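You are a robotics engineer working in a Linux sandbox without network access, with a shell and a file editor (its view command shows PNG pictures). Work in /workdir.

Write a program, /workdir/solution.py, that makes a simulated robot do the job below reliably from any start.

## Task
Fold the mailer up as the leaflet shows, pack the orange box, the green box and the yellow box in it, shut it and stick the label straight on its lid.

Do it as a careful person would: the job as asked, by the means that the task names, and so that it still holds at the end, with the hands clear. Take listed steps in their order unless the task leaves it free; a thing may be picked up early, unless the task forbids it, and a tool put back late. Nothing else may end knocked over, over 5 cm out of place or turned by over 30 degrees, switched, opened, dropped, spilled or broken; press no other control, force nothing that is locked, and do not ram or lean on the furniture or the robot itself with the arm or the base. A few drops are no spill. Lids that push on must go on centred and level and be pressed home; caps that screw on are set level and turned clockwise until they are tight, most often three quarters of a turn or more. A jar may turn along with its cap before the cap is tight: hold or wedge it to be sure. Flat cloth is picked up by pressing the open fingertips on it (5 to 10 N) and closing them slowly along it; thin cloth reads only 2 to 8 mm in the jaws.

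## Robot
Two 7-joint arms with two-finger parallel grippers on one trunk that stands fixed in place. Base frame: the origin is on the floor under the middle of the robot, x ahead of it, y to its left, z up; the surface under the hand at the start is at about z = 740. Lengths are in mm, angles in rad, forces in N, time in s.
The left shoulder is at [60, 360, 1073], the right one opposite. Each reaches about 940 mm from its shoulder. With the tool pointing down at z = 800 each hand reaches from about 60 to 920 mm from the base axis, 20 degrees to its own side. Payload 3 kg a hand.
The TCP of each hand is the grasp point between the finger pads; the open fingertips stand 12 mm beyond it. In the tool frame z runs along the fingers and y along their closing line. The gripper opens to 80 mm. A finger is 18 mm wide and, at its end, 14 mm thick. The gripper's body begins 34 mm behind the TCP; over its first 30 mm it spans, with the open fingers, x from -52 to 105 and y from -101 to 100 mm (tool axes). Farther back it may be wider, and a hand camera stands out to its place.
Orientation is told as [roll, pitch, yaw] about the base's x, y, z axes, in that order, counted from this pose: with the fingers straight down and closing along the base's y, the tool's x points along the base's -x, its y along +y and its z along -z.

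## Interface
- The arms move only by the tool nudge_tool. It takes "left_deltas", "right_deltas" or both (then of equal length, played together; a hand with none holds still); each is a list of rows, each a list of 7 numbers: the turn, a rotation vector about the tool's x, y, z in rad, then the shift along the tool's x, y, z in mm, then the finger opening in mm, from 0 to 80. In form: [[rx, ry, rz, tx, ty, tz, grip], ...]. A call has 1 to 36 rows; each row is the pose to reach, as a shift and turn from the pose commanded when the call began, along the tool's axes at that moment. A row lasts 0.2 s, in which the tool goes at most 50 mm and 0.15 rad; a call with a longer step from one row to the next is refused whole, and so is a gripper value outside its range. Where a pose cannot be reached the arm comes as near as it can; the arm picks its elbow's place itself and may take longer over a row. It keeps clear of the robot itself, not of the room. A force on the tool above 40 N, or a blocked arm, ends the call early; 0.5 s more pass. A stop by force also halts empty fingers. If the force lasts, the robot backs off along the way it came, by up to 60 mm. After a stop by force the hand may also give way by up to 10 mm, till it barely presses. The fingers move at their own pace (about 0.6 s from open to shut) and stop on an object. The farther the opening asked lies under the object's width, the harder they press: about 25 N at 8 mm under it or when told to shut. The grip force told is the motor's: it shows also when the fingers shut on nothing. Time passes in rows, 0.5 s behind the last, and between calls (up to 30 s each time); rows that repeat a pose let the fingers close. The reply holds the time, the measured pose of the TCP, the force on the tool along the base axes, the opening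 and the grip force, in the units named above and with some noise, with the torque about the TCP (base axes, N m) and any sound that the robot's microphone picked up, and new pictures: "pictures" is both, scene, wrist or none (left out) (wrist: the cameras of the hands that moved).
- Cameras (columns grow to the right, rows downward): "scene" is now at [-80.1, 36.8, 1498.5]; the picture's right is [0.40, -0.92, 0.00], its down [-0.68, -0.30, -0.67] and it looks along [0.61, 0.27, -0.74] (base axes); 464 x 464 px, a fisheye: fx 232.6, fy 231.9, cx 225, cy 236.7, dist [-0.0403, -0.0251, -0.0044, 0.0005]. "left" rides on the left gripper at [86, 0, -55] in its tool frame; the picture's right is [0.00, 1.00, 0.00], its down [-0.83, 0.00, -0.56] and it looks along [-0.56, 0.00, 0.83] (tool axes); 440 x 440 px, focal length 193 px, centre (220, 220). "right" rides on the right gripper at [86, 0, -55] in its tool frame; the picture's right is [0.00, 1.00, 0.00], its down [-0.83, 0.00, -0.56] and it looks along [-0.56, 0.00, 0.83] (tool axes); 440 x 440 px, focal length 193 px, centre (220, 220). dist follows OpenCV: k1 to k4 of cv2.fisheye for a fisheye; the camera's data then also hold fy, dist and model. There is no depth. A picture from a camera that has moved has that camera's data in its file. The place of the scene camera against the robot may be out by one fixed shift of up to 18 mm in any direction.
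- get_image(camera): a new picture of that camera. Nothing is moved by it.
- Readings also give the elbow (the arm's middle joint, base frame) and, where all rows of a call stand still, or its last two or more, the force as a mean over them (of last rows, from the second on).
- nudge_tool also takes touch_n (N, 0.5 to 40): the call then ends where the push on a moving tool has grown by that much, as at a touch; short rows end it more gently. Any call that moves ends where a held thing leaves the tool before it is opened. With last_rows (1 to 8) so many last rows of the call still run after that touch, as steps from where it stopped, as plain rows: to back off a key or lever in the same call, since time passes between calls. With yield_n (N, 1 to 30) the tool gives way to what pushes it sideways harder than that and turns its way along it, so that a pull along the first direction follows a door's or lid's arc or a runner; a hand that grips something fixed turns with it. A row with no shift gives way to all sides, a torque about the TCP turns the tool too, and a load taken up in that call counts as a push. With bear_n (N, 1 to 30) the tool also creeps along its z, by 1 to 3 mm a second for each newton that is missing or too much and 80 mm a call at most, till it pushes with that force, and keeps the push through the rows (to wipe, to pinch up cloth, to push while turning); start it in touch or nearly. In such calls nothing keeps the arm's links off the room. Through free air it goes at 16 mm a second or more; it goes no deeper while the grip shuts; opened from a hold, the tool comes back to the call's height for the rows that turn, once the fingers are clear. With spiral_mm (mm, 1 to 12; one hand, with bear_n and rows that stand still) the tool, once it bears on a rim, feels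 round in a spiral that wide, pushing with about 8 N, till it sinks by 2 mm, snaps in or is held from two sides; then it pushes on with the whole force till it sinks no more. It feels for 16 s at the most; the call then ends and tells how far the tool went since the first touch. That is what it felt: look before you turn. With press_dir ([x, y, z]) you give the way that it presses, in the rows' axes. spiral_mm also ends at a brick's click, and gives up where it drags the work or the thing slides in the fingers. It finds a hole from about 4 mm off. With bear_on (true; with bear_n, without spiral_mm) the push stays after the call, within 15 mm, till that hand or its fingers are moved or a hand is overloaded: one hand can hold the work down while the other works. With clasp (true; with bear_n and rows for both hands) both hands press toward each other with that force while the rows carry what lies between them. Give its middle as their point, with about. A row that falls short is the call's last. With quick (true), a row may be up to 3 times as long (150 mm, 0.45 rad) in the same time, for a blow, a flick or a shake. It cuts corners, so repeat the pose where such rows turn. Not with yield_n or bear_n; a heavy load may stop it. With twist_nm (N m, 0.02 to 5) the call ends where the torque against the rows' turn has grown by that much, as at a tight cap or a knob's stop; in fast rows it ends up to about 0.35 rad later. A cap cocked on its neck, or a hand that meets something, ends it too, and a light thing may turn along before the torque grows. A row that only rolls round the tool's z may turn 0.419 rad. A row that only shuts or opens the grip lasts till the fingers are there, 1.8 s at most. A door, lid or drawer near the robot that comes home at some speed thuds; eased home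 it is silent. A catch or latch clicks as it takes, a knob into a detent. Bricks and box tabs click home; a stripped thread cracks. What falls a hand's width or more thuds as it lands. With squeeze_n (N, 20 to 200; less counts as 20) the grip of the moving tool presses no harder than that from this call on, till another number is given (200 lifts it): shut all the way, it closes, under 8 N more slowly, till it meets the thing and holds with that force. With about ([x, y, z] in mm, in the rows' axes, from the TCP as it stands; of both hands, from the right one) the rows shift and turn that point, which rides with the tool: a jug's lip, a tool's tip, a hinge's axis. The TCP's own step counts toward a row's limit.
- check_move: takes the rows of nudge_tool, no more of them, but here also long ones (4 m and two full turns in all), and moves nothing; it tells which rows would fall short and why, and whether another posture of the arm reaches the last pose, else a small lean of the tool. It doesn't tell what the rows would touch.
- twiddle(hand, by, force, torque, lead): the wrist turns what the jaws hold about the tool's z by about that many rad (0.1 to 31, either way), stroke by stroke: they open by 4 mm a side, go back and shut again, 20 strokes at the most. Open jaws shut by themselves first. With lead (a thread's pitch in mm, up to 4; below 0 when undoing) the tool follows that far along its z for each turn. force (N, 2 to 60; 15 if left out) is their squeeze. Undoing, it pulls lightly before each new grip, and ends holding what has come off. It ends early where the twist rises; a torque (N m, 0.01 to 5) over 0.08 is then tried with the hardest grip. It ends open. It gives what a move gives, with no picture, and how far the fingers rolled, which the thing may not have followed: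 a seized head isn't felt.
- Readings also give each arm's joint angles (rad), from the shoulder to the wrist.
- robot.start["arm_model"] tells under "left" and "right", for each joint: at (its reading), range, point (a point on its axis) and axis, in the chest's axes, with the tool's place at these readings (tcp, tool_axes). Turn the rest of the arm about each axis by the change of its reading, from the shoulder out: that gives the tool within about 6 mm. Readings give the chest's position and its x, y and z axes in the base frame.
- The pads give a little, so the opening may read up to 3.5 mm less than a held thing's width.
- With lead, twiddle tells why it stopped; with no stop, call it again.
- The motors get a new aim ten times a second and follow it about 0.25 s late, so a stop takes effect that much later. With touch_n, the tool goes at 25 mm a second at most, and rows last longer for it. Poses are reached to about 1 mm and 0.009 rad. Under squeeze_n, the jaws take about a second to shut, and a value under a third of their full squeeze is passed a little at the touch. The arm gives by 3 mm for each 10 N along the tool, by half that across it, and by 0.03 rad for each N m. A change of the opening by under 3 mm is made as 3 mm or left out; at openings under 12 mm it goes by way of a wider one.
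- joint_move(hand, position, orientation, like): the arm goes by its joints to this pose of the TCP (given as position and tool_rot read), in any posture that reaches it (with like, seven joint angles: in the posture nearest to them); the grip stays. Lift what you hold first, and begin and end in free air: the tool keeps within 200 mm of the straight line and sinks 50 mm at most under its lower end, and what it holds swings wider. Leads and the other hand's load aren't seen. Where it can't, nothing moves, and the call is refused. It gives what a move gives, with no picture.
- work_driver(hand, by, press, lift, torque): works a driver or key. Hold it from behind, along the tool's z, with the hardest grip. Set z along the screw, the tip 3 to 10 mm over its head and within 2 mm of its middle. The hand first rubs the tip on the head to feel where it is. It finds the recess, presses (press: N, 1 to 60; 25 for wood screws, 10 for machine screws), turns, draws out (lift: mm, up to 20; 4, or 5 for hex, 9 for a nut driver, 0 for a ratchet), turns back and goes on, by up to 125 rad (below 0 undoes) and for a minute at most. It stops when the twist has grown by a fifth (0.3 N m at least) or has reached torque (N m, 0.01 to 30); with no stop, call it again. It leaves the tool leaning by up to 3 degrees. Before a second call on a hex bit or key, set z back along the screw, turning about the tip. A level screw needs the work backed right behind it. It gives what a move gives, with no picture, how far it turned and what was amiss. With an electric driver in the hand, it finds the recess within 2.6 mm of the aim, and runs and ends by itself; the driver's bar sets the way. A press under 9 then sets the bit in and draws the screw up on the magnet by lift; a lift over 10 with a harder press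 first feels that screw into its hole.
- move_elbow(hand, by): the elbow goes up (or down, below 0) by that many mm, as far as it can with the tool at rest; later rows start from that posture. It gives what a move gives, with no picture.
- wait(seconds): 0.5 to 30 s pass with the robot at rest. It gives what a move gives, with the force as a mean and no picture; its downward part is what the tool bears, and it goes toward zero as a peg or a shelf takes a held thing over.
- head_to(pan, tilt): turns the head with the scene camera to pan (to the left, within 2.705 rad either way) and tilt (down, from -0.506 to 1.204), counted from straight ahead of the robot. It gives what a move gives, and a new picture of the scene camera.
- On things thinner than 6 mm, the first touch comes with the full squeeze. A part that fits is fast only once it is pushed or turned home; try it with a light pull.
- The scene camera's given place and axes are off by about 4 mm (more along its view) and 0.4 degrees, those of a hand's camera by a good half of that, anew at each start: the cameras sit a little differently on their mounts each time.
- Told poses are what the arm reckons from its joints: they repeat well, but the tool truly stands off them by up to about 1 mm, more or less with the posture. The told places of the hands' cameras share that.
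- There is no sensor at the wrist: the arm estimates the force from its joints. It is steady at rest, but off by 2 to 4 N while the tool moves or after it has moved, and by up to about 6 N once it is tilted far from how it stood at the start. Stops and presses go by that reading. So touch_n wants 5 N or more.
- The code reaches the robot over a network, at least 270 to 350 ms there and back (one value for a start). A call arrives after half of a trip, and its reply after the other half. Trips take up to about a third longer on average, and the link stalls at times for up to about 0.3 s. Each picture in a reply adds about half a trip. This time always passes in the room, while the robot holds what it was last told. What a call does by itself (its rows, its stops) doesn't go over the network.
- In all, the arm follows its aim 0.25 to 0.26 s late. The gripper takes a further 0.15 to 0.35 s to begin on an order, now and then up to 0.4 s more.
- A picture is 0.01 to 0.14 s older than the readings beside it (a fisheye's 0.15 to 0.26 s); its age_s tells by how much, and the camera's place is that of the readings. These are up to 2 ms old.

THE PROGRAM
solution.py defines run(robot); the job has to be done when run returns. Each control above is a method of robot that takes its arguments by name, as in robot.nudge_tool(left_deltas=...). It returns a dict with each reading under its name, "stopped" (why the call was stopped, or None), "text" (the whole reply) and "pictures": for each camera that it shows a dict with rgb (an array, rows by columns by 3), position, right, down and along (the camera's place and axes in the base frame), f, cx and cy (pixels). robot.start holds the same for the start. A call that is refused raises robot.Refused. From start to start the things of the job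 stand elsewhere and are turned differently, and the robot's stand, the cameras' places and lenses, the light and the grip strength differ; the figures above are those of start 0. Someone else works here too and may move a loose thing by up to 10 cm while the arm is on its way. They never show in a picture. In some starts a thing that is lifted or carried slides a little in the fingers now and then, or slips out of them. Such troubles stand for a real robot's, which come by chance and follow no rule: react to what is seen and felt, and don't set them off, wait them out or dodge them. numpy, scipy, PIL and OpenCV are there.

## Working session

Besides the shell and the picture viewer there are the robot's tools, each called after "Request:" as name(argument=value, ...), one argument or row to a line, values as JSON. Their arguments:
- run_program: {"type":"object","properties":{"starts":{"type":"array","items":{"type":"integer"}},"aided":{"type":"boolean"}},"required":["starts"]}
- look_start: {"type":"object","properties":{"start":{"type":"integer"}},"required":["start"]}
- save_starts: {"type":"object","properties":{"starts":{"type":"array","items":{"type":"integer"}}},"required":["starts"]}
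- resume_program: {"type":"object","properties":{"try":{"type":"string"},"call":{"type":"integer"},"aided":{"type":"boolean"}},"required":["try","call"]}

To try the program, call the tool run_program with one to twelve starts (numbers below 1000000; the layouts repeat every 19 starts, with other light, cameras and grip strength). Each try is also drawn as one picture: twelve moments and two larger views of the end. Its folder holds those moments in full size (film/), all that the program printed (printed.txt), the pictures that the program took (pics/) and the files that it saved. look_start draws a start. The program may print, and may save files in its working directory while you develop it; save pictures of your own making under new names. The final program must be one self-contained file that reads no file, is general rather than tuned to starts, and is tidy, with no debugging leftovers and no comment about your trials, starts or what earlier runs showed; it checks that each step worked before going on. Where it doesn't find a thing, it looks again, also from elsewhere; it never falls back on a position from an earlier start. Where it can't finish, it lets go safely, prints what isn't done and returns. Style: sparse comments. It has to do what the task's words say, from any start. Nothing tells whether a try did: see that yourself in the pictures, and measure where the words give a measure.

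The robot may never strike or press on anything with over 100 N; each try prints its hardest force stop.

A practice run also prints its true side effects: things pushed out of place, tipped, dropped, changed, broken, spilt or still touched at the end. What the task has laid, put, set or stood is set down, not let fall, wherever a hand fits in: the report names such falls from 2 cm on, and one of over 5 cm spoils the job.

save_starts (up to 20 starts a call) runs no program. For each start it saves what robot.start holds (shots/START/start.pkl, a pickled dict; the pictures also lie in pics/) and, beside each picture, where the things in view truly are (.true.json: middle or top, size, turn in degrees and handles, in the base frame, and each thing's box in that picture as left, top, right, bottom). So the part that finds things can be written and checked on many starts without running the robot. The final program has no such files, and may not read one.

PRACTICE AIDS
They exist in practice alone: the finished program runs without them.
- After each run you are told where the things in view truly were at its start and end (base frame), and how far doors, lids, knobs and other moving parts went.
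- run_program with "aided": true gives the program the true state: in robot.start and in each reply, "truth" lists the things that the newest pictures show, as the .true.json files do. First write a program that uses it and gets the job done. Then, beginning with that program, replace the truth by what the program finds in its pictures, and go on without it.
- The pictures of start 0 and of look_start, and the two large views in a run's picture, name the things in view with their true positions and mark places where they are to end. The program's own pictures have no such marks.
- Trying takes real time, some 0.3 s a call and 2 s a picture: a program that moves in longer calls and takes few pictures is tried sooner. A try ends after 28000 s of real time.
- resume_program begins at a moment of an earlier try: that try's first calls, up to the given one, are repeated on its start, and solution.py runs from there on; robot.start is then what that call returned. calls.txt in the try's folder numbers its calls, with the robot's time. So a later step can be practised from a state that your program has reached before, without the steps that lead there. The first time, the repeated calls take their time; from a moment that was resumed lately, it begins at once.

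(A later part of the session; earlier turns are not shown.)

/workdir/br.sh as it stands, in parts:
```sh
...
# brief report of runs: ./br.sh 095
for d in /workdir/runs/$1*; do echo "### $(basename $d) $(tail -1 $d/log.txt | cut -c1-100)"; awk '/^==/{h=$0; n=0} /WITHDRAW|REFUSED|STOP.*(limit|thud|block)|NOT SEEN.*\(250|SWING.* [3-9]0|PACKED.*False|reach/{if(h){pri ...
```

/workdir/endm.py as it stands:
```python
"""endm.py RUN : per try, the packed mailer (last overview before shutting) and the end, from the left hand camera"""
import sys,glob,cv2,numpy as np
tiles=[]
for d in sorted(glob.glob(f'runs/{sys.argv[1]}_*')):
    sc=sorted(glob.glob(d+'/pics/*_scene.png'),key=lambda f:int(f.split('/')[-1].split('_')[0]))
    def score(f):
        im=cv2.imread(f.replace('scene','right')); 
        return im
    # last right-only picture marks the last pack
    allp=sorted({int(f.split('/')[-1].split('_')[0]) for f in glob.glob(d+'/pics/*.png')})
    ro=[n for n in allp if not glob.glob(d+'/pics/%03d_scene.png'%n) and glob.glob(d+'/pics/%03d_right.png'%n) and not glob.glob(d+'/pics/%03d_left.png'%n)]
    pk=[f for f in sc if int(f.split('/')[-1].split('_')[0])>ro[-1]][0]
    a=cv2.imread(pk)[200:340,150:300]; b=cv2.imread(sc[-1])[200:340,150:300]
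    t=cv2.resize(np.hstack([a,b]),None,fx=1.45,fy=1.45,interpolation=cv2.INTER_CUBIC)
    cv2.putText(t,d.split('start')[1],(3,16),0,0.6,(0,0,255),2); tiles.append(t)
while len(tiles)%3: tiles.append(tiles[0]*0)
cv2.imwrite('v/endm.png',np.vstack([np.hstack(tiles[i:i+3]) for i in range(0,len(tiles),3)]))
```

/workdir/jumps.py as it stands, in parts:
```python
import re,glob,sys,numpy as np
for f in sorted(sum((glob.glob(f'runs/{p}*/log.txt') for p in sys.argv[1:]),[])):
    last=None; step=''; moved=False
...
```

View /workdir/v/endm.png

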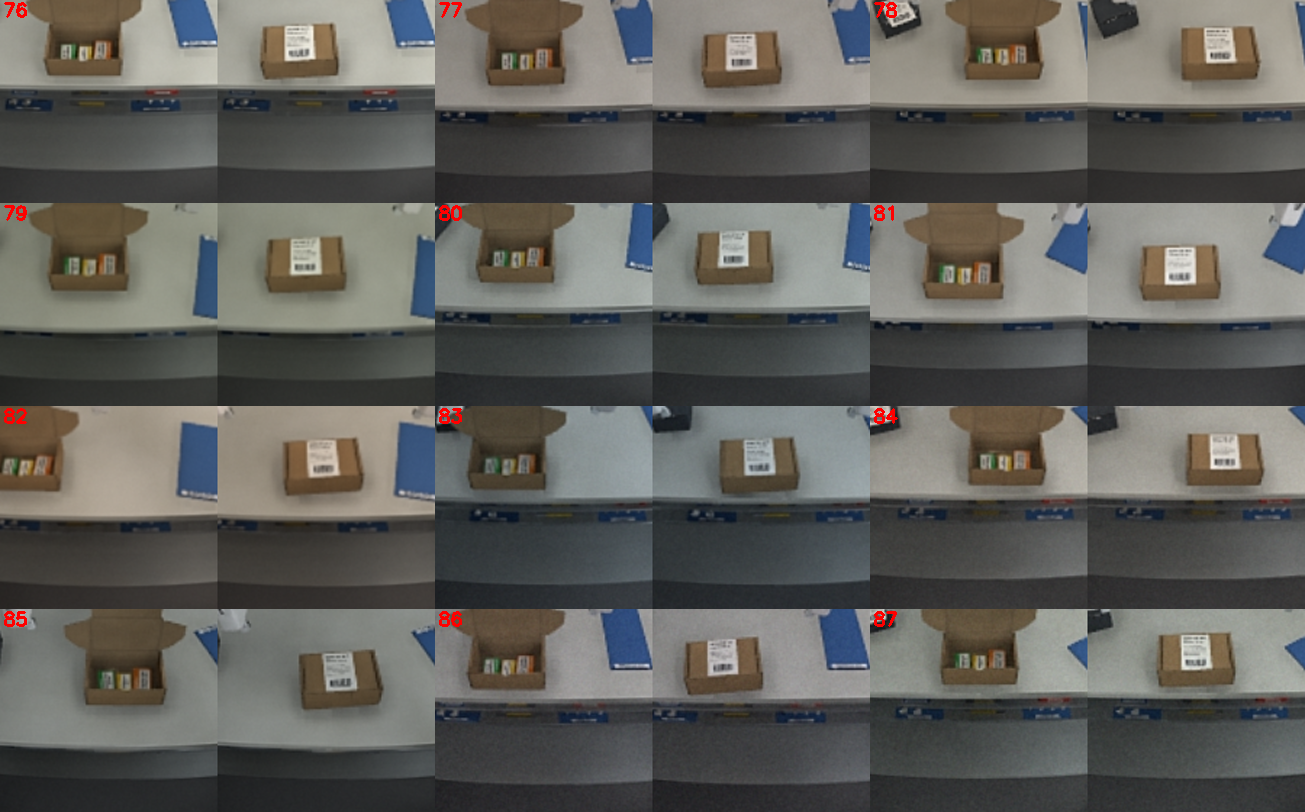

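```bash
cd /workdir && grep -v 'nudge_tool$' runs/117_start81/calls.txt | head -20; cat pv.py | head -40; for s in 76 81 83 84; do echo $s $(ls runs/117_start$s/pics/*_scene.png | sed 's/.*\///; s/_.*//' | tr '\n' ' '); done
```

```text
1 1.6 s head_to
19 71.3 s wait
31 107.0 s joint_move
54 206.4 s wait
80 290.0 s wait
82 297.5 s wait
105 373.6 s wait
107 381.2 s wait
221 751.4 s joint_move
248 855.2 s wait
258 898.3 s wait
305 1051.4 s joint_move
307 1055.2 s joint_move
"""offline views of a final-build run"""
import json,glob,numpy as np,cv2
from PIL import Image
exec(''.join(open(f).read() for f in sorted(glob.glob('/workdir/src/*.py'))))
def pic(R,n,c):
    d=json.load(open(f'{R}/pics/{n:03d}_{c}.json')); d['rgb']=np.array(Image.open(f'{R}/pics/{n:03d}_{c}.png').convert('RGB')); return d
def cams(R): return {c:Camera(c,pic(R,0,c)) for c in ('left','right','scene')}
def vs(R,C,n,cs=('left','right','scene')): return [View(C[c],pic(R,n,c),None if c=='scene' else 80) for c in cs]
76 000 001 002 003 004 005 006 013 026 036 060 085 093 114 125 178 202 214 249 260 271 284 295 305 315 328 356
81 000 001 002 003 004 005 006 015 027 037 049 074 082 106 114 134 145 182 192 229 240 251 264 273 283 293 306 336
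83 000 001 002 003 004 005 006 014 026 036 060 085 093 114 125 165 175 182 218 229 233 240 250 261 274 287 295 302 317 324 333 343 353 366 394
84 000 001 002 003 004 005 006 014 027 037 046 055 079 104 112 132 143 182 192 224 235 246 257 268 278 288 301 329
```

```bash
cd /workdir && python3 - <<'E'
import cv2,numpy as np,glob
d='runs/117_start83/pics/'
T=[]
for n in (125,165,175,182,218,229,233,240,250,261,274,287,295,302,317,324,333,343):
    a=cv2.imread(d+'%03d_scene.png'%n)[140:290,110:370]
    a=cv2.resize(a,None,fx=1.25,fy=1.25); cv2.putText(a,str(n),(3,16),0,0.6,(0,0,255),2); T.append(a)
while len(T)%4: T.append(T[0]*0)
cv2.imwrite('v/m.png',np.vstack([np.hstack(T[i:i+4]) for i in range(0,len(T),4)]))
E
```

```text
(no output)
```

View /workdir/v/m.png

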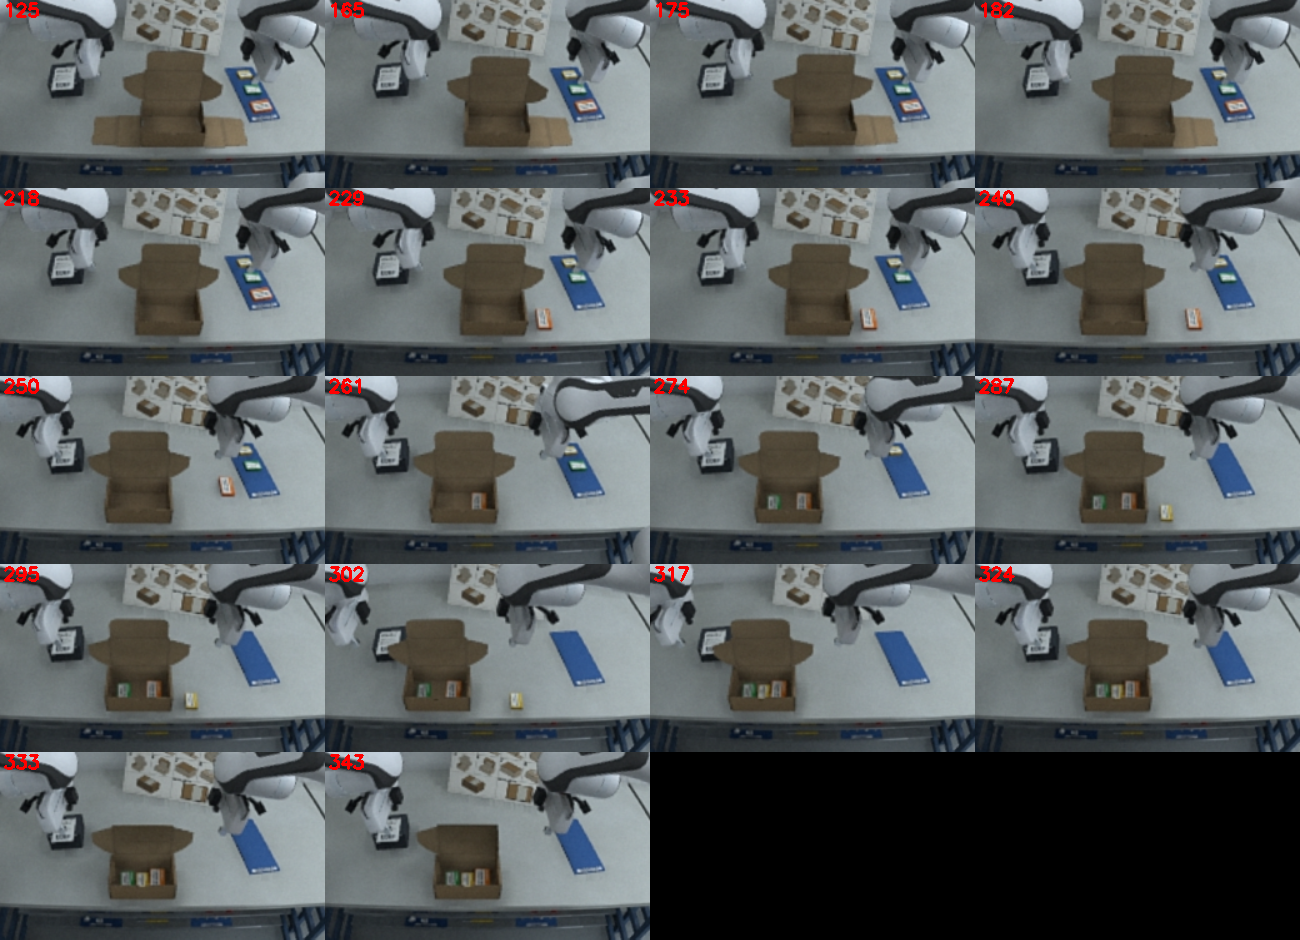

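```bash
cd /workdir && grep -H -E 'pack.*left the tool|SWING .* True|put_back' runs/0[89]*/log.txt runs/1*/log.txt 2>/dev/null | grep -v WITHDRAW | sed 's/runs\///; s/\/log.txt//; s/; the commanded pose is now th//; s/stopped in //' | cut -c1-170 | tail -30
```

```text
093_start1:205 t=725 pack:1198  r[22] e=235.0,-354.7,58.9 w=25.0 STOP row 3 (right hand): the held thing left the toole heard: thud
095_start13:194 t=683 put_back:1209  r[1] e=-0.2,0.2,-0.5 w=41.2 g=28 
095_start13:195 t=690 put_back:1210  r[29] e=-1.6,-1.5,0.2 w=41.2 g=28 
095_start14:193 t=692 put_back:1209  r[1] e=0.9,0.2,0.1 w=40.9 g=41 
095_start14:194 t=700 put_back:1210  r[34] e=-0.4,-0.7,-0.0 w=40.9 g=41 
095_start6:169 t=626 put_back:1209  r[1] e=0.6,-0.0,0.2 w=45.4 g=41 
095_start6:170 t=632 put_back:1210  r[30] e=-0.4,-0.1,0.5 w=45.4 g=41 
095_start6:180 t=662 put_back:1209  r[1] e=-0.3,0.0,-0.5 w=45.4 g=41 
095_start6:181 t=669 put_back:1210  r[30] e=-0.7,-0.5,0.9 w=45.4 g=40 
095_start6:193 t=702 put_back:1209  r[1] e=0.8,-0.2,-1.1 w=45.4 g=41 
095_start6:194 t=709 put_back:1210  r[30] e=-0.8,-0.3,-0.1 w=45.4 g=41 
095_start6:215 t=770 put_back:1209  r[1] e=0.1,-0.7,0.5 w=41.0 g=41 
095_start6:216 t=777 put_back:1210  r[29] e=0.3,-0.3,-0.1 w=41.0 g=41 
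095_start6:227 t=806 put_back:1209  r[1] e=0.3,-0.1,-0.1 w=41.0 g=41 
095_start6:228 t=813 put_back:1210  r[29] e=-2.3,-2.2,0.5 w=41.0 g=41 
095_start6:238 t=840 put_back:1209  r[1] e=0.2,-0.2,-0.3 w=41.0 g=41 
095_start6:239 t=847 put_back:1210  r[29] e=-1.3,-0.8,0.7 w=41.0 g=41 
095_start9:209 t=751 put_back:1209  r[1] e=0.5,0.3,-0.3 w=45.4 g=40 
095_start9:210 t=759 put_back:1210  r[35] e=-0.1,-0.9,0.4 w=45.4 g=39 
095_start9:220 t=788 put_back:1209  r[1] e=0.8,0.4,0.2 w=45.4 g=39 
095_start9:221 t=796 put_back:1210  r[35] e=-0.5,-0.8,1.0 w=45.4 g=39 
095_start9:231 t=825 put_back:1209  r[1] e=0.6,0.4,0.6 w=45.4 g=40 
095_start9:232 t=833 put_back:1210  r[35] e=-0.9,-0.2,1.6 w=45.4 g=38 rF=-2,0,4 
095_start9:242 t=863 put_back:1209  r[1] e=0.9,-0.4,-0.4 w=45.4 g=39 
095_start9:243 t=870 put_back:1210  r[34] e=-0.9,-0.8,0.1 w=45.4 g=39 
095_start9:255 t=905 put_back:1209  r[1] e=-0.4,0.2,-1.1 w=45.4 g=39 
095_start9:256 t=913 put_back:1210  r[34] e=-0.1,0.0,-0.4 w=45.4 g=39 
104_start28:233 t=826 pack:1222  r[4] e=0.0,-0.2,0.4 w=0.0 STOP row 4 (right hand): the held thing left the toole
114_start68:203 t=699 pack:1242  r[14] e=2.1,-3.9,0.4 w=12.2 STOP row 13 (right hand): the held thing left the tool heard: thud
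```

```bash
cd /workdir && cat src/c_find.py; awk '/^== 11/{p=1} /^== 12/{p=0} p' runs/114_start68/log.txt | cut -c1-150 | head -16
```

```text
# ---- Finding things ----

BOXES = {'orange': (78, 46), 'green': (64, 42), 'yellow': (56, 36)}
BOARD = block((-65, 65), (-140, 140), (0, 8))
LABEL = block((-57, 57), (-38, 38), [0])


def best_angle(views, state, crease):
    """The angle of one crease that explains the brown best; the present one unless another is clearly better."""
    weights = [(2 * view.maps['brown'] - 1) * view.clear for view in views]

    def score(angle):
        bodies = mailer_bodies({**state, crease: angle})
        return sum((view.cover(bodies) * weight).sum() for view, weight in zip(views, weights))

    other = max(range(-30, 125, 6), key=lambda angle: score(angle) - 0.5 * abs(angle - state[crease]))
    return float(other) if score(other) > score(state[crease]) + 60 else state[crease]


def find_mailer(views, state, moved=(), span=None):
    """The mailer near a guess, with the creases that may have moved; with a span it is sought that far off."""
    state = dict(state)
    if span:
        points = local(surface(mailer_bodies(state)), state) * (0.96, 0.96, 1)
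        points[:, 2] = np.round(points[:, 2] / 25) * 25
        yaws = state['yaw'] + np.arange(-60, 61, 5)
        state.update(match(views, [('brown', 1, points)], (state['x'], state['y']), span, yaws, 8)[0])
    doubts = {'x': 20, 'y': 20, 'yaw': 5}
    doubts.update({name: 8 if name in moved else 2 for name in PANELS if name in moved or state.get(name)})
    state = fit(views, 'warm', mailer_bodies, state, doubts, (12, 8, 5))
    for _ in range(3):
        before = dict(state)
        for crease in moved:
            state[crease] = best_angle(views, state, crease)
        settled = state == before
        state = fit(views, 'warm', mailer_bodies, state, doubts, (5, 3, 2, 2))
        if settled:
            break
    # Boxes and label are not brown.
    contents = block((-58, 58), (-45, 45), [77]) if state['lid'] > 60 else block((-58, 58), (-90, 90), (3, 20))
    return state if overlap(views, 'brown', mailer_bodies(state), place(contents, state)) > 0.9 else None


def find_table(views, mailer):
    """A frame on the table's near edge, at y = 0."""
    xs, ys = np.arange(mailer['x'] - 350, mailer['x'], 1.0), np.arange(-400.0, 401, 8)
    grid = block(xs, ys, [TABLE]).reshape(len(xs), len(ys), 3)
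    # The head sees roughly where the top begins; only the hands see its edge without the face below it.
    top = from_above([view for view in views if view.camera.name == 'scene'], 'light', grid + (10, 0, 0)) > -0.35
    rise = 0
    for view in views:
        if view.camera.name != 'scene':
            pixels = view.project(grid)
            light, clear = sample(view.maps['light'], pixels), sample(view.clear * (1 - view.maps['brown']), pixels)
            rise = rise + np.clip(light[6:] - light[:-6], 0, 0.3) * (clear[6:] * clear[:-6] > 0.99) * top[6:]
    best = None, 0.05 * len(ys)
    for yaw in np.arange(-8, 8.1, 0.5):
        votes = sum(np.roll(column, round(y * sin(yaw))) for column, y in zip(rise.T, ys))
        votes = np.convolve(votes, np.ones(5) / 5, 'same')
        if votes.max() > best[1]:
            best = dict(x=xs[votes.argmax() + 3], y=0.0, z=TABLE, yaw=yaw), votes.max()
    return best[0]


def seek(views, pattern, table, yaws, cell):
    """Matches a pattern anywhere on the table."""
    return match(views, pattern, (table['x'] + 260, 0), (230, 640), yaws, cell)


def find_board(views, table):
    pose, score = seek(views, [('blue', 1, ring(52, 128, 8)), ('blue', -1, ring(80, 155, 8))], table, range(0, 180, 6), 8)
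    if score > 0.3:
        return fit(views, 'blue', lambda state: [place(BOARD, state)], pose, dict(x=10, y=10, yaw=4))


def find_feeder(views, table):
    """The label's frame on the feeder, x away from its free end."""
    body = np.vstack([patch(-25, 78, y, y + 6, 72) for y in (-53, 47)] + [patch(66, 78, -45, 45, 72)])
    pattern = [('dark', 1, body), ('dark', 0.5, patch(-20, 70, -45, 45, 20)), ('dark', -1, patch(-20, 48, -28, 28, 75)),
               ('dark', -0.3, ring(100, 100, 75))]
    pose, score = seek(views, pattern, table, range(-60, 61, 6), 6)
    if score > 0.5:
        return dict(pose, z=TABLE + 75.5)


def label_map(view):
    view.maps['label'] = 2.5 * np.clip(cv2.morphologyEx(view.maps['light'], cv2.MORPH_CLOSE, np.ones((9, 9))), -0.3, 0.5)


def find_label(views, guess):
    for view in views:
        label_map(view)
    pose = fit(views, 'label', lambda state: [place(LABEL, state)], guess, dict(x=15, y=15, yaw=8), (14, 10, 6, 3, 2, 2))
    seen = sum(len(edges(view, 'label', [place(LABEL, pose)], 1.5)[0]) for view in views)
    if seen > 0.5 * sum(len(contour(view, [place(LABEL, pose)])[0]) for view in views):
        return pose


def box_body(name, pose):
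    length, width = BOXES[name]
    return place(block((-length / 2, length / 2), (-width / 2, width / 2), (0, 16)), pose)


def vivid(view, name):
    """A box's colour where it is too bright to be card in shadow."""
    return view.maps[name] * (view.rgb.max(2) > 0.4 * view.camera.grey)


def find_box(view, name, guess, board, span=(140, 140)):
    """A box in a close view, within a span of a guess."""
    length, width = BOXES[name]
    first, last = COLOURS[name][:2]
    tint = view.tinted(first - 8, last + 8, 0.2, 9)
    near = view.cover([place(block((-span[0], span[0]), (-span[1], span[1]), (0, 24)), guess)]) * view.clear
    count, parts = cv2.connectedComponents(np.uint8(cv2.dilate(tint * near, np.ones((3, 3)))))
    sizes = np.bincount(parts.ravel(), (vivid(view, name) * near).ravel(), count)
    pattern = [('box', 1, patch(-length / 2, length / 2, -width / 2, width / 2, 16, 3))]
    for part in np.argsort(-sizes)[:min(3, (sizes > 40).sum())]:
        view.maps['box'] = np.zeros_like(tint)
        paint(view.maps['box'], np.argwhere((parts == part) & (tint > 0))[:, ::-1] + 0.5, 1)
        pose = match([view], pattern, (guess['x'], guess['y']), [max(span)] * 2, range(0, 180, 6), 3)[0]
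        if (abs(local((pose['x'], pose['y'], 0), board)[:2]) < (65, 140)).all():
            pose['z'] += 8
        pose = fit([view], 'box', lambda state: [box_body(name, state)], pose, dict(x=10, y=10, yaw=10), (10, 8, 5, 3, 2))
        if overlap([view], 'box', [box_body(name, pose)]) > 0.55:
            return pose


def packed(views, name, mailer):
    inside = place(block((-58, 58), (-90, 90), (3, 20)), mailer)
    return sum((vivid(view, name) * view.cover([inside]) * view.clear).sum() for view in views) > 20
== 11 pack the orange box call 196
   ROOM pack now 22 best (485.3,0.0,0.0) 22
197 t=682 pick:1209  l[4] e=-1.2,0.4,-1.2 w=79.6 
198 t=685 box_view:1191  r[10] e=0.5,-0.5,0.1 w=79.9 
   BOX orange (614.9,-495.7,31.7) true ([615.0, -496.0, 756.0], 33.0, 0)
   BOX green (572.9,-422.1,24.4) true ([574.0, -423.0, 756.0], 25.0, 0)
   BOX yellow (531.7,-348.8,31.7) true ([533.0, -349.0, 756.0], 31.0, 0)
199 t=688 box_view:1191  r[6] e=0.2,0.3,0.3 w=61.9 
   BOX orange (615.4,-494.7,32.2) true ([615.0, -496.0, 756.0], 33.0, 0)
200 t=690 box_view:1191  r[3] e=0.1,-0.4,-0.1 w=61.9 
   BOX orange (615.1,-495.3,32.7) true ([615.0, -496.0, 756.0], 33.0, 0)
201 t=694 pick:1219  r[12] e=0.1,0.4,-0.4 w=45.4 g=31 
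202 t=696 pack:1241  r[4] e=-0.9,0.6,-0.7 w=45.4 g=31 
203 t=699 pack:1242  r[14] e=2.1,-3.9,0.4 w=12.2 STOP stopped in row 13 (right hand): the held thing left the tool; the commanded pose is now th heard
   WITHDRAW stopped in row 13 (right hand): the held thing left the tool attempt:1392 <lambda>:1426 pack:1242 peek:792 fly:724 both:717 move:567
204 t=703 withdraw:782  r[13] e=-0.6,0.1,0.1 w=25.9 
```

```bash
cd /workdir && python3 build.py
```

```text
(no output)
```

Request:
run_program(
  starts=[88,89,90,91,92,93,94,95,96,97,98,99],
  aided=true,
)

```text
start 88: the program ran to its end; ended at 1125 s after 320 calls; force stops 0; side effects: none; picture: runs/118_start88/film.png
truly, at the start (base frame, mm): mailer middle [383.0, -130.0, 741.0], turned -106.0 degrees; orange box middle [579.0, -443.0, 756.0], turned 115.0 degrees; mailer inside top [387.0, -131.0, 743.0], turned -106.0 degrees; green box middle [501.0, -474.0, 756.0], turned 108.0 degrees; yellow box middle [423.0, -505.0, 756.0], turned 114.0 degrees; label middle [508.0, 277.0, 815.0], turned -85.0 degrees; mailer left lid wing middle [602.0, -75.0, 741.0], turned to 0.0 degrees (shut 90.0, open 0.0); mailer left back ear middle [510.0, -39.0, 741.0], turned to 0.0 degrees (shut 90.0, open 0.0); mailer left wall top middle [432.0, 38.0, 741.0], turned to 0.0 degrees (shut 90.0, open 0.0); mailer left outer wall middle [421.0, 0.0, 741.0], turned to 0.0 degrees (shut 90.0, open 0.0); mailer left inner wall middle [444.0, 76.0, 741.0], turned to 0.0 degrees (shut 90.0, open 0.0); mailer lid middle [570.0, -185.0, 741.0], turned to -0.0 degrees (shut 90.0, open 0.0); mailer back wall middle [477.0, -157.0, 741.0], turned to -0.0 degrees (shut 90.0, open 0.0); service kit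 board middle [500.0, -475.0, 744.0], turned 112.0 degrees; mailer right inner wall middle [323.0, -335.0, 741.0], turned to 0.0 degrees (shut 90.0, open 0.0); mailer tuck flap middle [659.0, -211.0, 741.0], turned to -0.0 degrees (shut 90.0, open 0.0)
truly, at the end (base frame, mm): label middle [417.0, -134.0, 814.0], turned -84.0 degrees; mailer left wall top middle [409.0, -37.0, 815.0], turned to 88.3 degrees (shut 90.0, open 0.0); mailer left lid wing middle [411.0, -45.0, 785.0], turned to 90.1 degrees (shut 90.0, open 0.0); mailer left outer wall middle [409.0, -34.0, 778.0], turned to 89.6 degrees (shut 90.0, open 0.0); mailer left inner wall middle [409.0, -41.0, 779.0], turned to 91.1 degrees (shut 90.0, open 0.0); service kit board middle [500.0, -475.0, 744.0], turned 112.0 degrees; mailer lid middle [417.0, -132.0, 812.0], turned to 91.5 degrees (shut 90.0, open 0.0); mailer front wall middle [355.0, -137.0, 778.0], turned to 89.4 degrees (shut 90.0, open 0.0); label feeder middle [534.0, 280.0, 777.0], turned -85.0 degrees; mailer right wall top middle [424.0, -227.0, 815.0], turned to 79.3 degrees (shut 90.0, open 0.0); mailer right outer wall middle [424.0, -230.0, 778.0], turned to 89.7 degrees (shut 90.0, open 0.0); mailer right inner wall middle [424.0, -223.0, 780.0], turned to 100.0 degrees (shut 90.0, open 0.0)
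truly, parts that move: mailer left lid wing turns from 90 (shut) to 0 (open) degrees: 0 at the start, -0.4 to 154.5 on the way, 90.1 at the end; mailer left back ear turns from 90 (shut) to 0 (open) degrees: 0 at the start, -18.7 to 147.9 on the way, 89.6 at the end; mailer left wall top turns from 90 (shut) to 0 (open) degrees: 0 at the start, -1 to 90.8 on the way, 88.3 at the end; mailer left outer wall turns from 90 (shut) to 0 (open) degrees: 0 at the start, -1.4 to 90.4 on the way, 89.6 at the end; mailer left inner wall turns from 90 (shut) to 0 (open) degrees: 0 at the start, 0 to 134.2 on the way, 91.1 at the end; mailer lid turns from 90 (shut) to 0 (open) degrees: -0 at the start, -4 to 91.5 on the way, 91.5 at the end; mailer back wall turns from 90 (shut) to 0 (open) degrees: -0 at the start, -0 to 144.3 on the way, 90.7 at the end; mailer right inner wall turns from 90 (shut) to 0 (open) degrees: 0 at the start, 0 to 134.1 on the way, 100 at the end
done

start 89: the program ran to its end; ended at 1042 s after 297 calls; force stops 0; side effects: none; picture: runs/118_start89/film.png
truly, at the start (base frame, mm): mailer middle [548.0, 58.0, 741.0], turned -111.0 degrees; orange box middle [532.0, -319.0, 756.0], turned -99.0 degrees; mailer inside top [551.0, 57.0, 743.0], turned -111.0 degrees; green box middle [614.0, -337.0, 756.0], turned -106.0 degrees; yellow box middle [696.0, -354.0, 756.0], turned -100.0 degrees; label middle [664.0, 386.0, 815.0], turned -103.0 degrees; service kit board middle [615.0, -337.0, 744.0], turned -102.0 degrees; mailer left front ear middle [502.0, 207.0, 741.0], turned to -0.0 degrees (shut 90.0, open 0.0); mailer left outer wall middle [597.0, 184.0, 741.0], turned to 0.0 degrees (shut 90.0, open 0.0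); mailer left wall top middle [611.0, 221.0, 741.0], turned to 0.0 degrees (shut 90.0, open 0.0); mailer front wall middle [457.0, 93.0, 741.0], turned to 0.0 degrees (shut 90.0, open 0.0); mailer left inner wall middle [625.0, 258.0, 741.0], turned to 0.0 degrees (shut 90.0, open 0.0); mailer left back ear middle [682.0, 137.0, 741.0], turned to 0.0 degrees (shut 90.0, open 0.0); mailer back wall middle [639.0, 23.0, 741.0], turned to -0.0 degrees (shut 90.0, open 0.0); mailer right inner wall middle [470.0, -142.0, 741.0], turned to 0.0 degrees (shut 90.0, open 0.0); label feeder middle [689.0, 380.0, 777.0], turned -103.0 degrees
truly, at the end (base frame, mm): label middle [489.0, 55.0, 814.0], turned -88.0 degrees; service kit board middle [615.0, -337.0, 744.0], turned -102.0 degrees; label feeder middle [689.0, 380.0, 777.0], turned -103.0 degrees; mailer left wall top middle [485.0, 152.0, 815.0], turned to 78.6 degrees (shut 90.0, open 0.0); mailer right wall top middle [494.0, -38.0, 815.0], turned to 79.2 degrees (shut 90.0, open 0.0); mailer left outer wall middle [485.0, 155.0, 778.0], turned to 89.7 degrees (shut 90.0, open 0.0); mailer right outer wall middle [494.0, -42.0, 778.0], turned to 89.7 degrees (shut 90.0, open 0.0); mailer left inner wall middle [485.0, 148.0, 780.0], turned to 100.7 degrees (shut 90.0, open 0.0); mailer right inner wall middle [493.0, -35.0, 780.0], turned to 100.1 degrees (shut 90.0, open 0.0); mailer lid middle [490.0, 57.0, 812.0], turned to 91.5 degrees (shut 90.0, open 0.0); mailer back wall middle [550.0, 59.0, 778.0], turned to 90.7 degrees (shut 90.0, open 0.0); mailer front wall middle [427.0, 54.0, 778.0], turned to 89.4 degrees (shut 90.0, open 0.0)
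truly, parts that move: mailer left front ear turns from 90 (shut) to 0 (open) degrees: -0 at the start, -51.3 to 145.7 on the way, 89.6 at the end; mailer left outer wall turns from 90 (shut) to 0 (open) degrees: 0 at the start, -0.8 to 90.4 on the way, 89.7 at the end; mailer left wall top turns from 90 (shut) to 0 (open) degrees: 0 at the start, -1.4 to 81.5 on the way, 78.6 at the end; mailer front wall turns from 90 (shut) to 0 (open) degrees: 0 at the start, 0 to 153 on the way, 89.4 at the end; mailer left inner wall turns from 90 (shut) to 0 (open) degrees: 0 at the start, 0 to 135 on the way, 100.7 at the end; mailer left back ear turns from 90 (shut) to 0 (open) degrees: 0 at the start, -17.3 to 147.5 on the way, 89.6 at the end; mailer back wall turns from 90 (shut) to 0 (open) degrees: -0 at the start, -0 to 143.7 on the way, 90.7 at the end; mailer right inner wall turns from 90 (shut) to 0 (open) degrees: 0 at the start, 0 to 133.4 on the way, 100.1 at the end
done

start 90: the program ran to its end; ended at 1153 s after 331 calls; force stops 2, the hardest at 40 N; side effects: none; picture: runs/118_start90/film.png
truly, at the start (base frame, mm): mailer middle [507.0, -35.0, 741.0], turned -110.0 degrees; orange box middle [547.0, -487.0, 756.0], turned -61.0 degrees; mailer inside top [511.0, -37.0, 743.0], turned -110.0 degrees; green box middle [622.0, -450.0, 756.0], turned -68.0 degrees; yellow box middle [698.0, -414.0, 756.0], turned -62.0 degrees; label middle [601.0, 271.0, 815.0], turned -74.0 degrees; mailer left outer wall middle [555.0, 91.0, 741.0], turned to 0.0 degrees (shut 90.0, open 0.0); mailer left front ear middle [460.0, 113.0, 741.0], turned to -0.0 degrees (shut 90.0, open 0.0); mailer left wall top middle [569.0, 128.0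, 741.0], turned to 0.0 degrees (shut 90.0, open 0.0); mailer front wall middle [416.0, -1.0, 741.0], turned to 0.0 degrees (shut 90.0, open 0.0); mailer left back ear middle [641.0, 46.0, 741.0], turned to 0.0 degrees (shut 90.0, open 0.0); mailer left inner wall middle [582.0, 165.0, 741.0], turned to 0.0 degrees (shut 90.0, open 0.0); mailer back wall middle [600.0, -70.0, 741.0], turned to -0.0 degrees (shut 90.0, open 0.0); label feeder middle [626.0, 279.0, 777.0], turned -74.0 degrees; mailer left lid wing middle [730.0, 4.0, 741.0], turned to 0.0 degrees (shut 90.0, open 0.0); mailer right front ear middle [374.0, -117.0, 741.0], turned to -0.0 degrees (shut 90.0, open 0.0)
truly, at the end (base frame, mm): label middle [477.0, -124.0, 814.0], turned -80.0 degrees; service kit board middle [623.0, -450.0, 744.0], turned -64.0 degrees; label feeder middle [626.0, 279.0, 777.0], turned -74.0 degrees; mailer left wall top middle [460.0, -30.0, 814.0], turned to 91.0 degrees (shut 90.0, open 0.0); mailer right wall top middle [493.0, -218.0, 814.0], turned to 92.2 degrees (shut 90.0, open 0.0); mailer left outer wall middle [459.0, -27.0, 778.0], turned to 89.6 degrees (shut 90.0, open 0.0); mailer right outer wall middle [494.0, -221.0, 778.0], turned to 89.6 degrees (shut 90.0, open 0.0); mailer left lid wing middle [463.0, -39.0, 785.0], turned to 91.0 degrees (shut 90.0, open 0.0); mailer left inner wall middle [460.0, -34.0, 778.0], turned to 88.4 degrees (shut 90.0, open 0.0); mailer right inner wall middle [493.0, -214.0, 778.0], turned to 87.2 degrees (shut 90.0, open 0.0); mailer lid middle [477.0, -124.0, 812.0], turned to 91.5 degrees (shut 90.0, open 0.0); mailer back wall middle [537.0, -113.0, 778.0], turned to 90.7 degrees (shut 90.0, open 0.0); mailer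 front wall middle [416.0, -135.0, 778.0], turned to 89.4 degrees (shut 90.0, open 0.0)
truly, parts that move: mailer left outer wall turns from 90 (shut) to 0 (open) degrees: 0 at the start, -0.8 to 90.4 on the way, 89.6 at the end; mailer left front ear turns from 90 (shut) to 0 (open) degrees: -0 at the start, -49.5 to 150.5 on the way, 89.6 at the end; mailer left wall top turns from 90 (shut) to 0 (open) degrees: 0 at the start, -0.9 to 93.6 on the way, 91 at the end; mailer front wall turns from 90 (shut) to 0 (open) degrees: 0 at the start, 0 to 152.5 on the way, 89.4 at the end; mailer left back ear turns from 90 (shut) to 0 (open) degrees: 0 at the start, -18.8 to 146.8 on the way, 89.6 at the end; mailer left inner wall turns from 90 (shut) to 0 (open) degrees: 0 at the start, 0 to 134.8 on the way, 88.4 at the end; mailer back wall turns from 90 (shut) to 0 (open) degrees: -0 at the start, -0 to 144.3 on the way, 90.7 at the end; mailer left lid wing turns from 90 (shut) to 0 (open) degrees: 0 at the start, -1.4 to 155.7 on the way, 91 at the end
done

start 91: the program ran to its end; ended at 1011 s after 288 calls; force stops 0; side effects: none; picture: runs/118_start91/film.png
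truly, at the start (base frame, mm): mailer middle [575.0, -66.0, 741.0], turned -57.0 degrees; orange box middle [749.0, -385.0, 756.0], turned 89.0 degrees; mailer inside top [578.0, -64.0, 743.0], turned -57.0 degrees; green box middle [665.0, -380.0, 756.0], turned 82.0 degrees; yellow box middle [581.0, -374.0, 756.0], turned 88.0 degrees; label middle [658.0, 339.0, 815.0], turned -90.0 degrees; mailer left back ear middle [588.0, 90.0, 741.0], turned to 0.0 degrees (shut 90.0, open 0.0); mailer left outer wall middle [501.0, 47.0, 741.0], turned to 0.0 degrees (shut 90.0, open 0.0); mailer left wall top middle [479.0, 80.0, 741.0], turned to 0.0 degrees (shut 90.0, open 0.0); mailer left inner wall middle [457.0, 113.0, 741.0], turned to 0.0 degrees (shut 90.0, open 0.0); mailer left lid wing middle [675.0, 137.0, 741.0], turned to 0.0 degrees (shut 90.0, open 0.0); mailer right front ear middle [562.0, -221.0, 741.0], turned to -0.0 degrees (shut 90.0, open 0.0); mailer back wall middle [657.0, -12.0, 741.0], turned to -0.0 degrees (shut 90.0, open 0.0); mailer left front ear middle [427.0, -17.0, 741.0], turned to -0.0 degrees (shut 90.0, open 0.0); mailer lid middle [737.0, 41.0, 741.0], turned to -0.0 degrees (shut 90.0, open 0.0); service kit board middle [664.0, -380.0, 744.0], turned 86.0 degrees
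truly, at the end (base frame, mm): label middle [492.0, -25.0, 814.0], turned -86.0 degrees; service kit board middle [664.0, -380.0, 744.0], turned 86.0 degrees; label feeder middle [684.0, 339.0, 777.0], turned -90.0 degrees; mailer left wall top middle [484.0, 72.0, 815.0], turned to 78.9 degrees (shut 90.0, open 0.0); mailer right wall top middle [499.0, -118.0, 815.0], turned to 80.2 degrees (shut 90.0, open 0.0); mailer left outer wall middle [484.0, 75.0, 778.0], turned to 89.7 degrees (shut 90.0, open 0.0); mailer right outer wall middle [499.0, -122.0, 778.0], turned to 89.7 degrees (shut 90.0, open 0.0); mailer left inner wall middle [485.0, 68.0, 780.0], turned to 100.4 degrees (shut 90.0, open 0.0); mailer right inner wall middle [499.0, -114.0, 780.0], turned to 99.2 degrees (shut 90.0, open 0.0); mailer lid middle [492.0, -23.0, 812.0], turned to 91.5 degrees (shut 90.0, open 0.0); mailer back wall middle [553.0, -19.0, 778.0], turned to 90.7 degrees (shut 90.0, open 0.0); mailer front wall middle [430.0, -28.0, 778.0], turned to 89.4 degrees (shut 90.0, open 0.0)
truly, parts that move: mailer left back ear turns from 90 (shut) to 0 (open) degrees: 0 at the start, -19.1 to 147.4 on the way, 89.6 at the end; mailer left outer wall turns from 90 (shut) to 0 (open) degrees: 0 at the start, -0.7 to 90.4 on the way, 89.7 at the end; mailer left wall top turns from 90 (shut) to 0 (open) degrees: 0 at the start, -1.2 to 81.6 on the way, 78.9 at the end; mailer left inner wall turns from 90 (shut) to 0 (open) degrees: 0 at the start, 0 to 136.1 on the way, 100.4 at the end; mailer left lid wing turns from 90 (shut) to 0 (open) degrees: 0 at the start, -1.5 to 156.8 on the way, 89.2 at the end; mailer right front ear turns from 90 (shut) to 0 (open) degrees: -0 at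 the start, -41.2 to 156.2 on the way, 89.6 at the end; mailer back wall turns from 90 (shut) to 0 (open) degrees: -0 at the start, -0 to 144.4 on the way, 90.7 at the end; mailer left front ear turns from 90 (shut) to 0 (open) degrees: -0 at the start, -41.2 to 148.5 on the way, 89.6 at the end
done

start 92: the program ran to its end; ended at 1033 s after 300 calls; force stops 0; side effects: none; picture: runs/118_start92/film.png
truly, at the start (base frame, mm): mailer middle [466.0, 105.0, 741.0], turned -108.0 degrees; orange box middle [459.0, -298.0, 756.0], turned -60.0 degrees; mailer inside top [470.0, 104.0, 743.0], turned -108.0 degrees; green box middle [533.0, -259.0, 756.0], turned -67.0 degrees; yellow box middle [608.0, -221.0, 756.0], turned -61.0 degrees; label middle [607.0, 449.0, 815.0], turned -100.0 degrees; mailer left back ear middle [596.0, 192.0, 741.0], turned to 0.0 degrees (shut 90.0, open 0.0); mailer left lid wing middle [687.0, 154.0, 741.0], turned to 0.0 degrees (shut 90.0, open 0.0); service kit board middle [534.0, -259.0, 744.0], turned -63.0 degrees; mailer left wall top middle [520.0, 272.0, 741.0], turned to 0.0 degrees (shut 90.0, open 0.0); mailer left outer wall middle [508.0, 234.0, 741.0], turned to 0.0 degrees (shut 90.0, open 0.0); mailer left inner wall middle [533.0, 309.0, 741.0], turned to 0.0 degrees (shut 90.0, open 0.0); mailer back wall middle [560.0, 75.0, 741.0], turned to -0.0 degrees (shut 90.0, open 0.0); mailer lid middle [651.0, 45.0, 741.0], turned to -0.0 degrees (shut 90.0, open 0.0); label feeder middle [632.0, 444.0, 777.0], turned -100.0 degrees; mailer right lid wing middle [616.0, -64.0, 741.0], turned to 0.0 degrees (shut 90.0, open 0.0)
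truly, at the end (base frame, mm): label middle [460.0, 75.0, 814.0], turned -91.0 degrees; service kit board middle [534.0, -259.0, 744.0], turned -63.0 degrees; label feeder middle [632.0, 444.0, 777.0], turned -100.0 degrees; mailer left wall top middle [461.0, 173.0, 814.0], turned to 92.2 degrees (shut 90.0, open 0.0); mailer right wall top middle [460.0, -17.0, 815.0], turned to 78.6 degrees (shut 90.0, open 0.0); mailer left outer wall middle [461.0, 176.0, 778.0], turned to 89.6 degrees (shut 90.0, open 0.0); mailer left lid wing middle [463.0, 165.0, 785.0], turned to 89.6 degrees (shut 90.0, open 0.0); mailer right outer wall middle [460.0, -21.0, 778.0], turned to 89.7 degrees (shut 90.0, open 0.0); mailer left inner wall middle [461.0, 169.0, 778.0], turned to 87.2 degrees (shut 90.0, open 0.0); mailer right inner wall middle [460.0, -14.0, 780.0], turned to 100.8 degrees (shut 90.0, open 0.0); mailer lid middle [461.0, 78.0, 812.0], turned to 91.5 degrees (shut 90.0, open 0.0); mailer back wall middle [522.0, 77.0, 778.0], turned to 90.7 degrees (shut 90.0, open 0.0); mailer front wall middle [399.0, 78.0, 778.0], turned to 89.4 degrees (shut 90.0, open 0.0)
truly, parts that move: mailer left back ear turns from 90 (shut) to 0 (open) degrees: 0 at the start, -18.2 to 148.7 on the way, 89.6 at the end; mailer left lid wing turns from 90 (shut) to 0 (open) degrees: 0 at the start, -1.5 to 158.2 on the way, 89.6 at the end; mailer left wall top turns from 90 (shut) to 0 (open) degrees: 0 at the start, -1.2 to 94.6 on the way, 92.2 at the end; mailer left outer wall turns from 90 (shut) to 0 (open) degrees: 0 at the start, -1.2 to 90.4 on the way, 89.6 at the end; mailer left inner wall turns from 90 (shut) to 0 (open) degrees: 0 at the start, 0 to 133.8 on the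 way, 87.2 at the end; mailer back wall turns from 90 (shut) to 0 (open) degrees: -0 at the start, -0 to 144.1 on the way, 90.7 at the end; mailer lid turns from 90 (shut) to 0 (open) degrees: -0 at the start, -2.8 to 91.5 on the way, 91.5 at the end; mailer right lid wing turns from 90 (shut) to 0 (open) degrees: 0 at the start, -2.6 to 153.9 on the way, 89.5 at the end
done

start 93: the program ran to its end; ended at 1083 s after 318 calls; force stops 0; side effects: none; picture: runs/118_start93/film.png
truly, at the start (base frame, mm): mailer middle [444.0, 102.0, 741.0], turned -114.0 degrees; orange box middle [624.0, -317.0, 756.0], turned 86.0 degrees; mailer inside top [448.0, 100.0, 743.0], turned -114.0 degrees; green box middle [540.0, -308.0, 756.0], turned 79.0 degrees; yellow box middle [457.0, -298.0, 756.0], turned 85.0 degrees; label middle [558.0, 428.0, 815.0], turned -85.0 degrees; mailer left back ear middle [582.0, 175.0, 741.0], turned to 0.0 degrees (shut 90.0, open 0.0); mailer left outer wall middle [499.0, 225.0, 741.0], turned to 0.0 degrees (shut 90.0, open 0.0); mailer left wall top middle [515.0, 262.0, 741.0], turned to 0.0 degrees (shut 90.0, open 0.0); mailer left inner wall middle [531.0, 298.0, 741.0], turned to 0.0 degrees (shut 90.0, open 0.0); mailer back wall middle [534.0, 62.0, 741.0], turned to -0.0 degrees (shut 90.0, open 0.0); mailer left lid wing middle [668.0, 128.0, 741.0], turned to 0.0 degrees (shut 90.0, open 0.0); mailer left front ear middle [405.0, 253.0, 741.0], turned to -0.0 degrees (shut 90.0, open 0.0); service kit board middle [539.0, -308.0, 744.0], turned 83.0 degrees; mailer lid middle [622.0, 23.0, 741.0], turned to -0.0 degrees (shut 90.0, open 0.0); mailer front wall middle [355.0, 141.0, 741.0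], turned to 0.0 degrees (shut 90.0, open 0.0)
truly, at the end (base frame, mm): label middle [485.0, 66.0, 814.0], turned -89.0 degrees; mailer left wall top middle [484.0, 161.0, 814.0], turned to 93.2 degrees (shut 90.0, open 0.0); mailer left lid wing middle [486.0, 153.0, 785.0], turned to 90.2 degrees (shut 90.0, open 0.0); mailer left outer wall middle [484.0, 164.0, 778.0], turned to 89.6 degrees (shut 90.0, open 0.0); mailer left inner wall middle [484.0, 157.0, 778.0], turned to 86.3 degrees (shut 90.0, open 0.0); service kit board middle [539.0, -308.0, 744.0], turned 83.0 degrees; mailer lid middle [487.0, 66.0, 812.0], turned to 91.5 degrees (shut 90.0, open 0.0); label feeder middle [584.0, 431.0, 777.0], turned -85.0 degrees; mailer back wall middle [547.0, 67.0, 778.0], turned to 90.7 degrees (shut 90.0, open 0.0); mailer front wall middle [424.0, 65.0, 778.0], turned to 89.4 degrees (shut 90.0, open 0.0); mailer right wall top middle [488.0, -29.0, 815.0], turned to 80.7 degrees (shut 90.0, open 0.0); mailer right outer wall middle [488.0, -33.0, 778.0], turned to 89.7 degrees (shut 90.0, open 0.0); mailer right inner wall middle [488.0, -26.0, 780.0], turned to 98.6 degrees (shut 90.0, open 0.0)
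truly, parts that move: mailer left back ear turns from 90 (shut) to 0 (open) degrees: 0 at the start, -19 to 148.6 on the way, 89.6 at the end; mailer left outer wall turns from 90 (shut) to 0 (open) degrees: 0 at the start, -1 to 90.4 on the way, 89.6 at the end; mailer left wall top turns from 90 (shut) to 0 (open) degrees: 0 at the start, -0.9 to 94.9 on the way, 93.2 at the end; mailer left inner wall turns from 90 (shut) to 0 (open) degrees: 0 at the start, 0 to 132.3 on the way, 86.3 at the end; mailer back wall turns from 90 (shut) to 0 (open) degrees: -0 at the start, -0 to 144.4 on the way, 90.7 at the end; mailer left lid wing turns from 90 (shut) to 0 (open) degrees: 0 at the start, -0.3 to 155.4 on the way, 90.2 at the end; mailer left front ear turns from 90 (shut) to 0 (open) degrees: -0 at the start, -47.1 to 148.8 on the way, 89.6 at the end; mailer lid turns from 90 (shut) to 0 (open) degrees: -0 at the start, -2.5 to 91.5 on the way, 91.5 at the end
done

start 94: the program ran to its end; ended at 1149 s after 325 calls; force stops 1, the hardest at 40 N; side effects: none; picture: runs/118_start94/film.png
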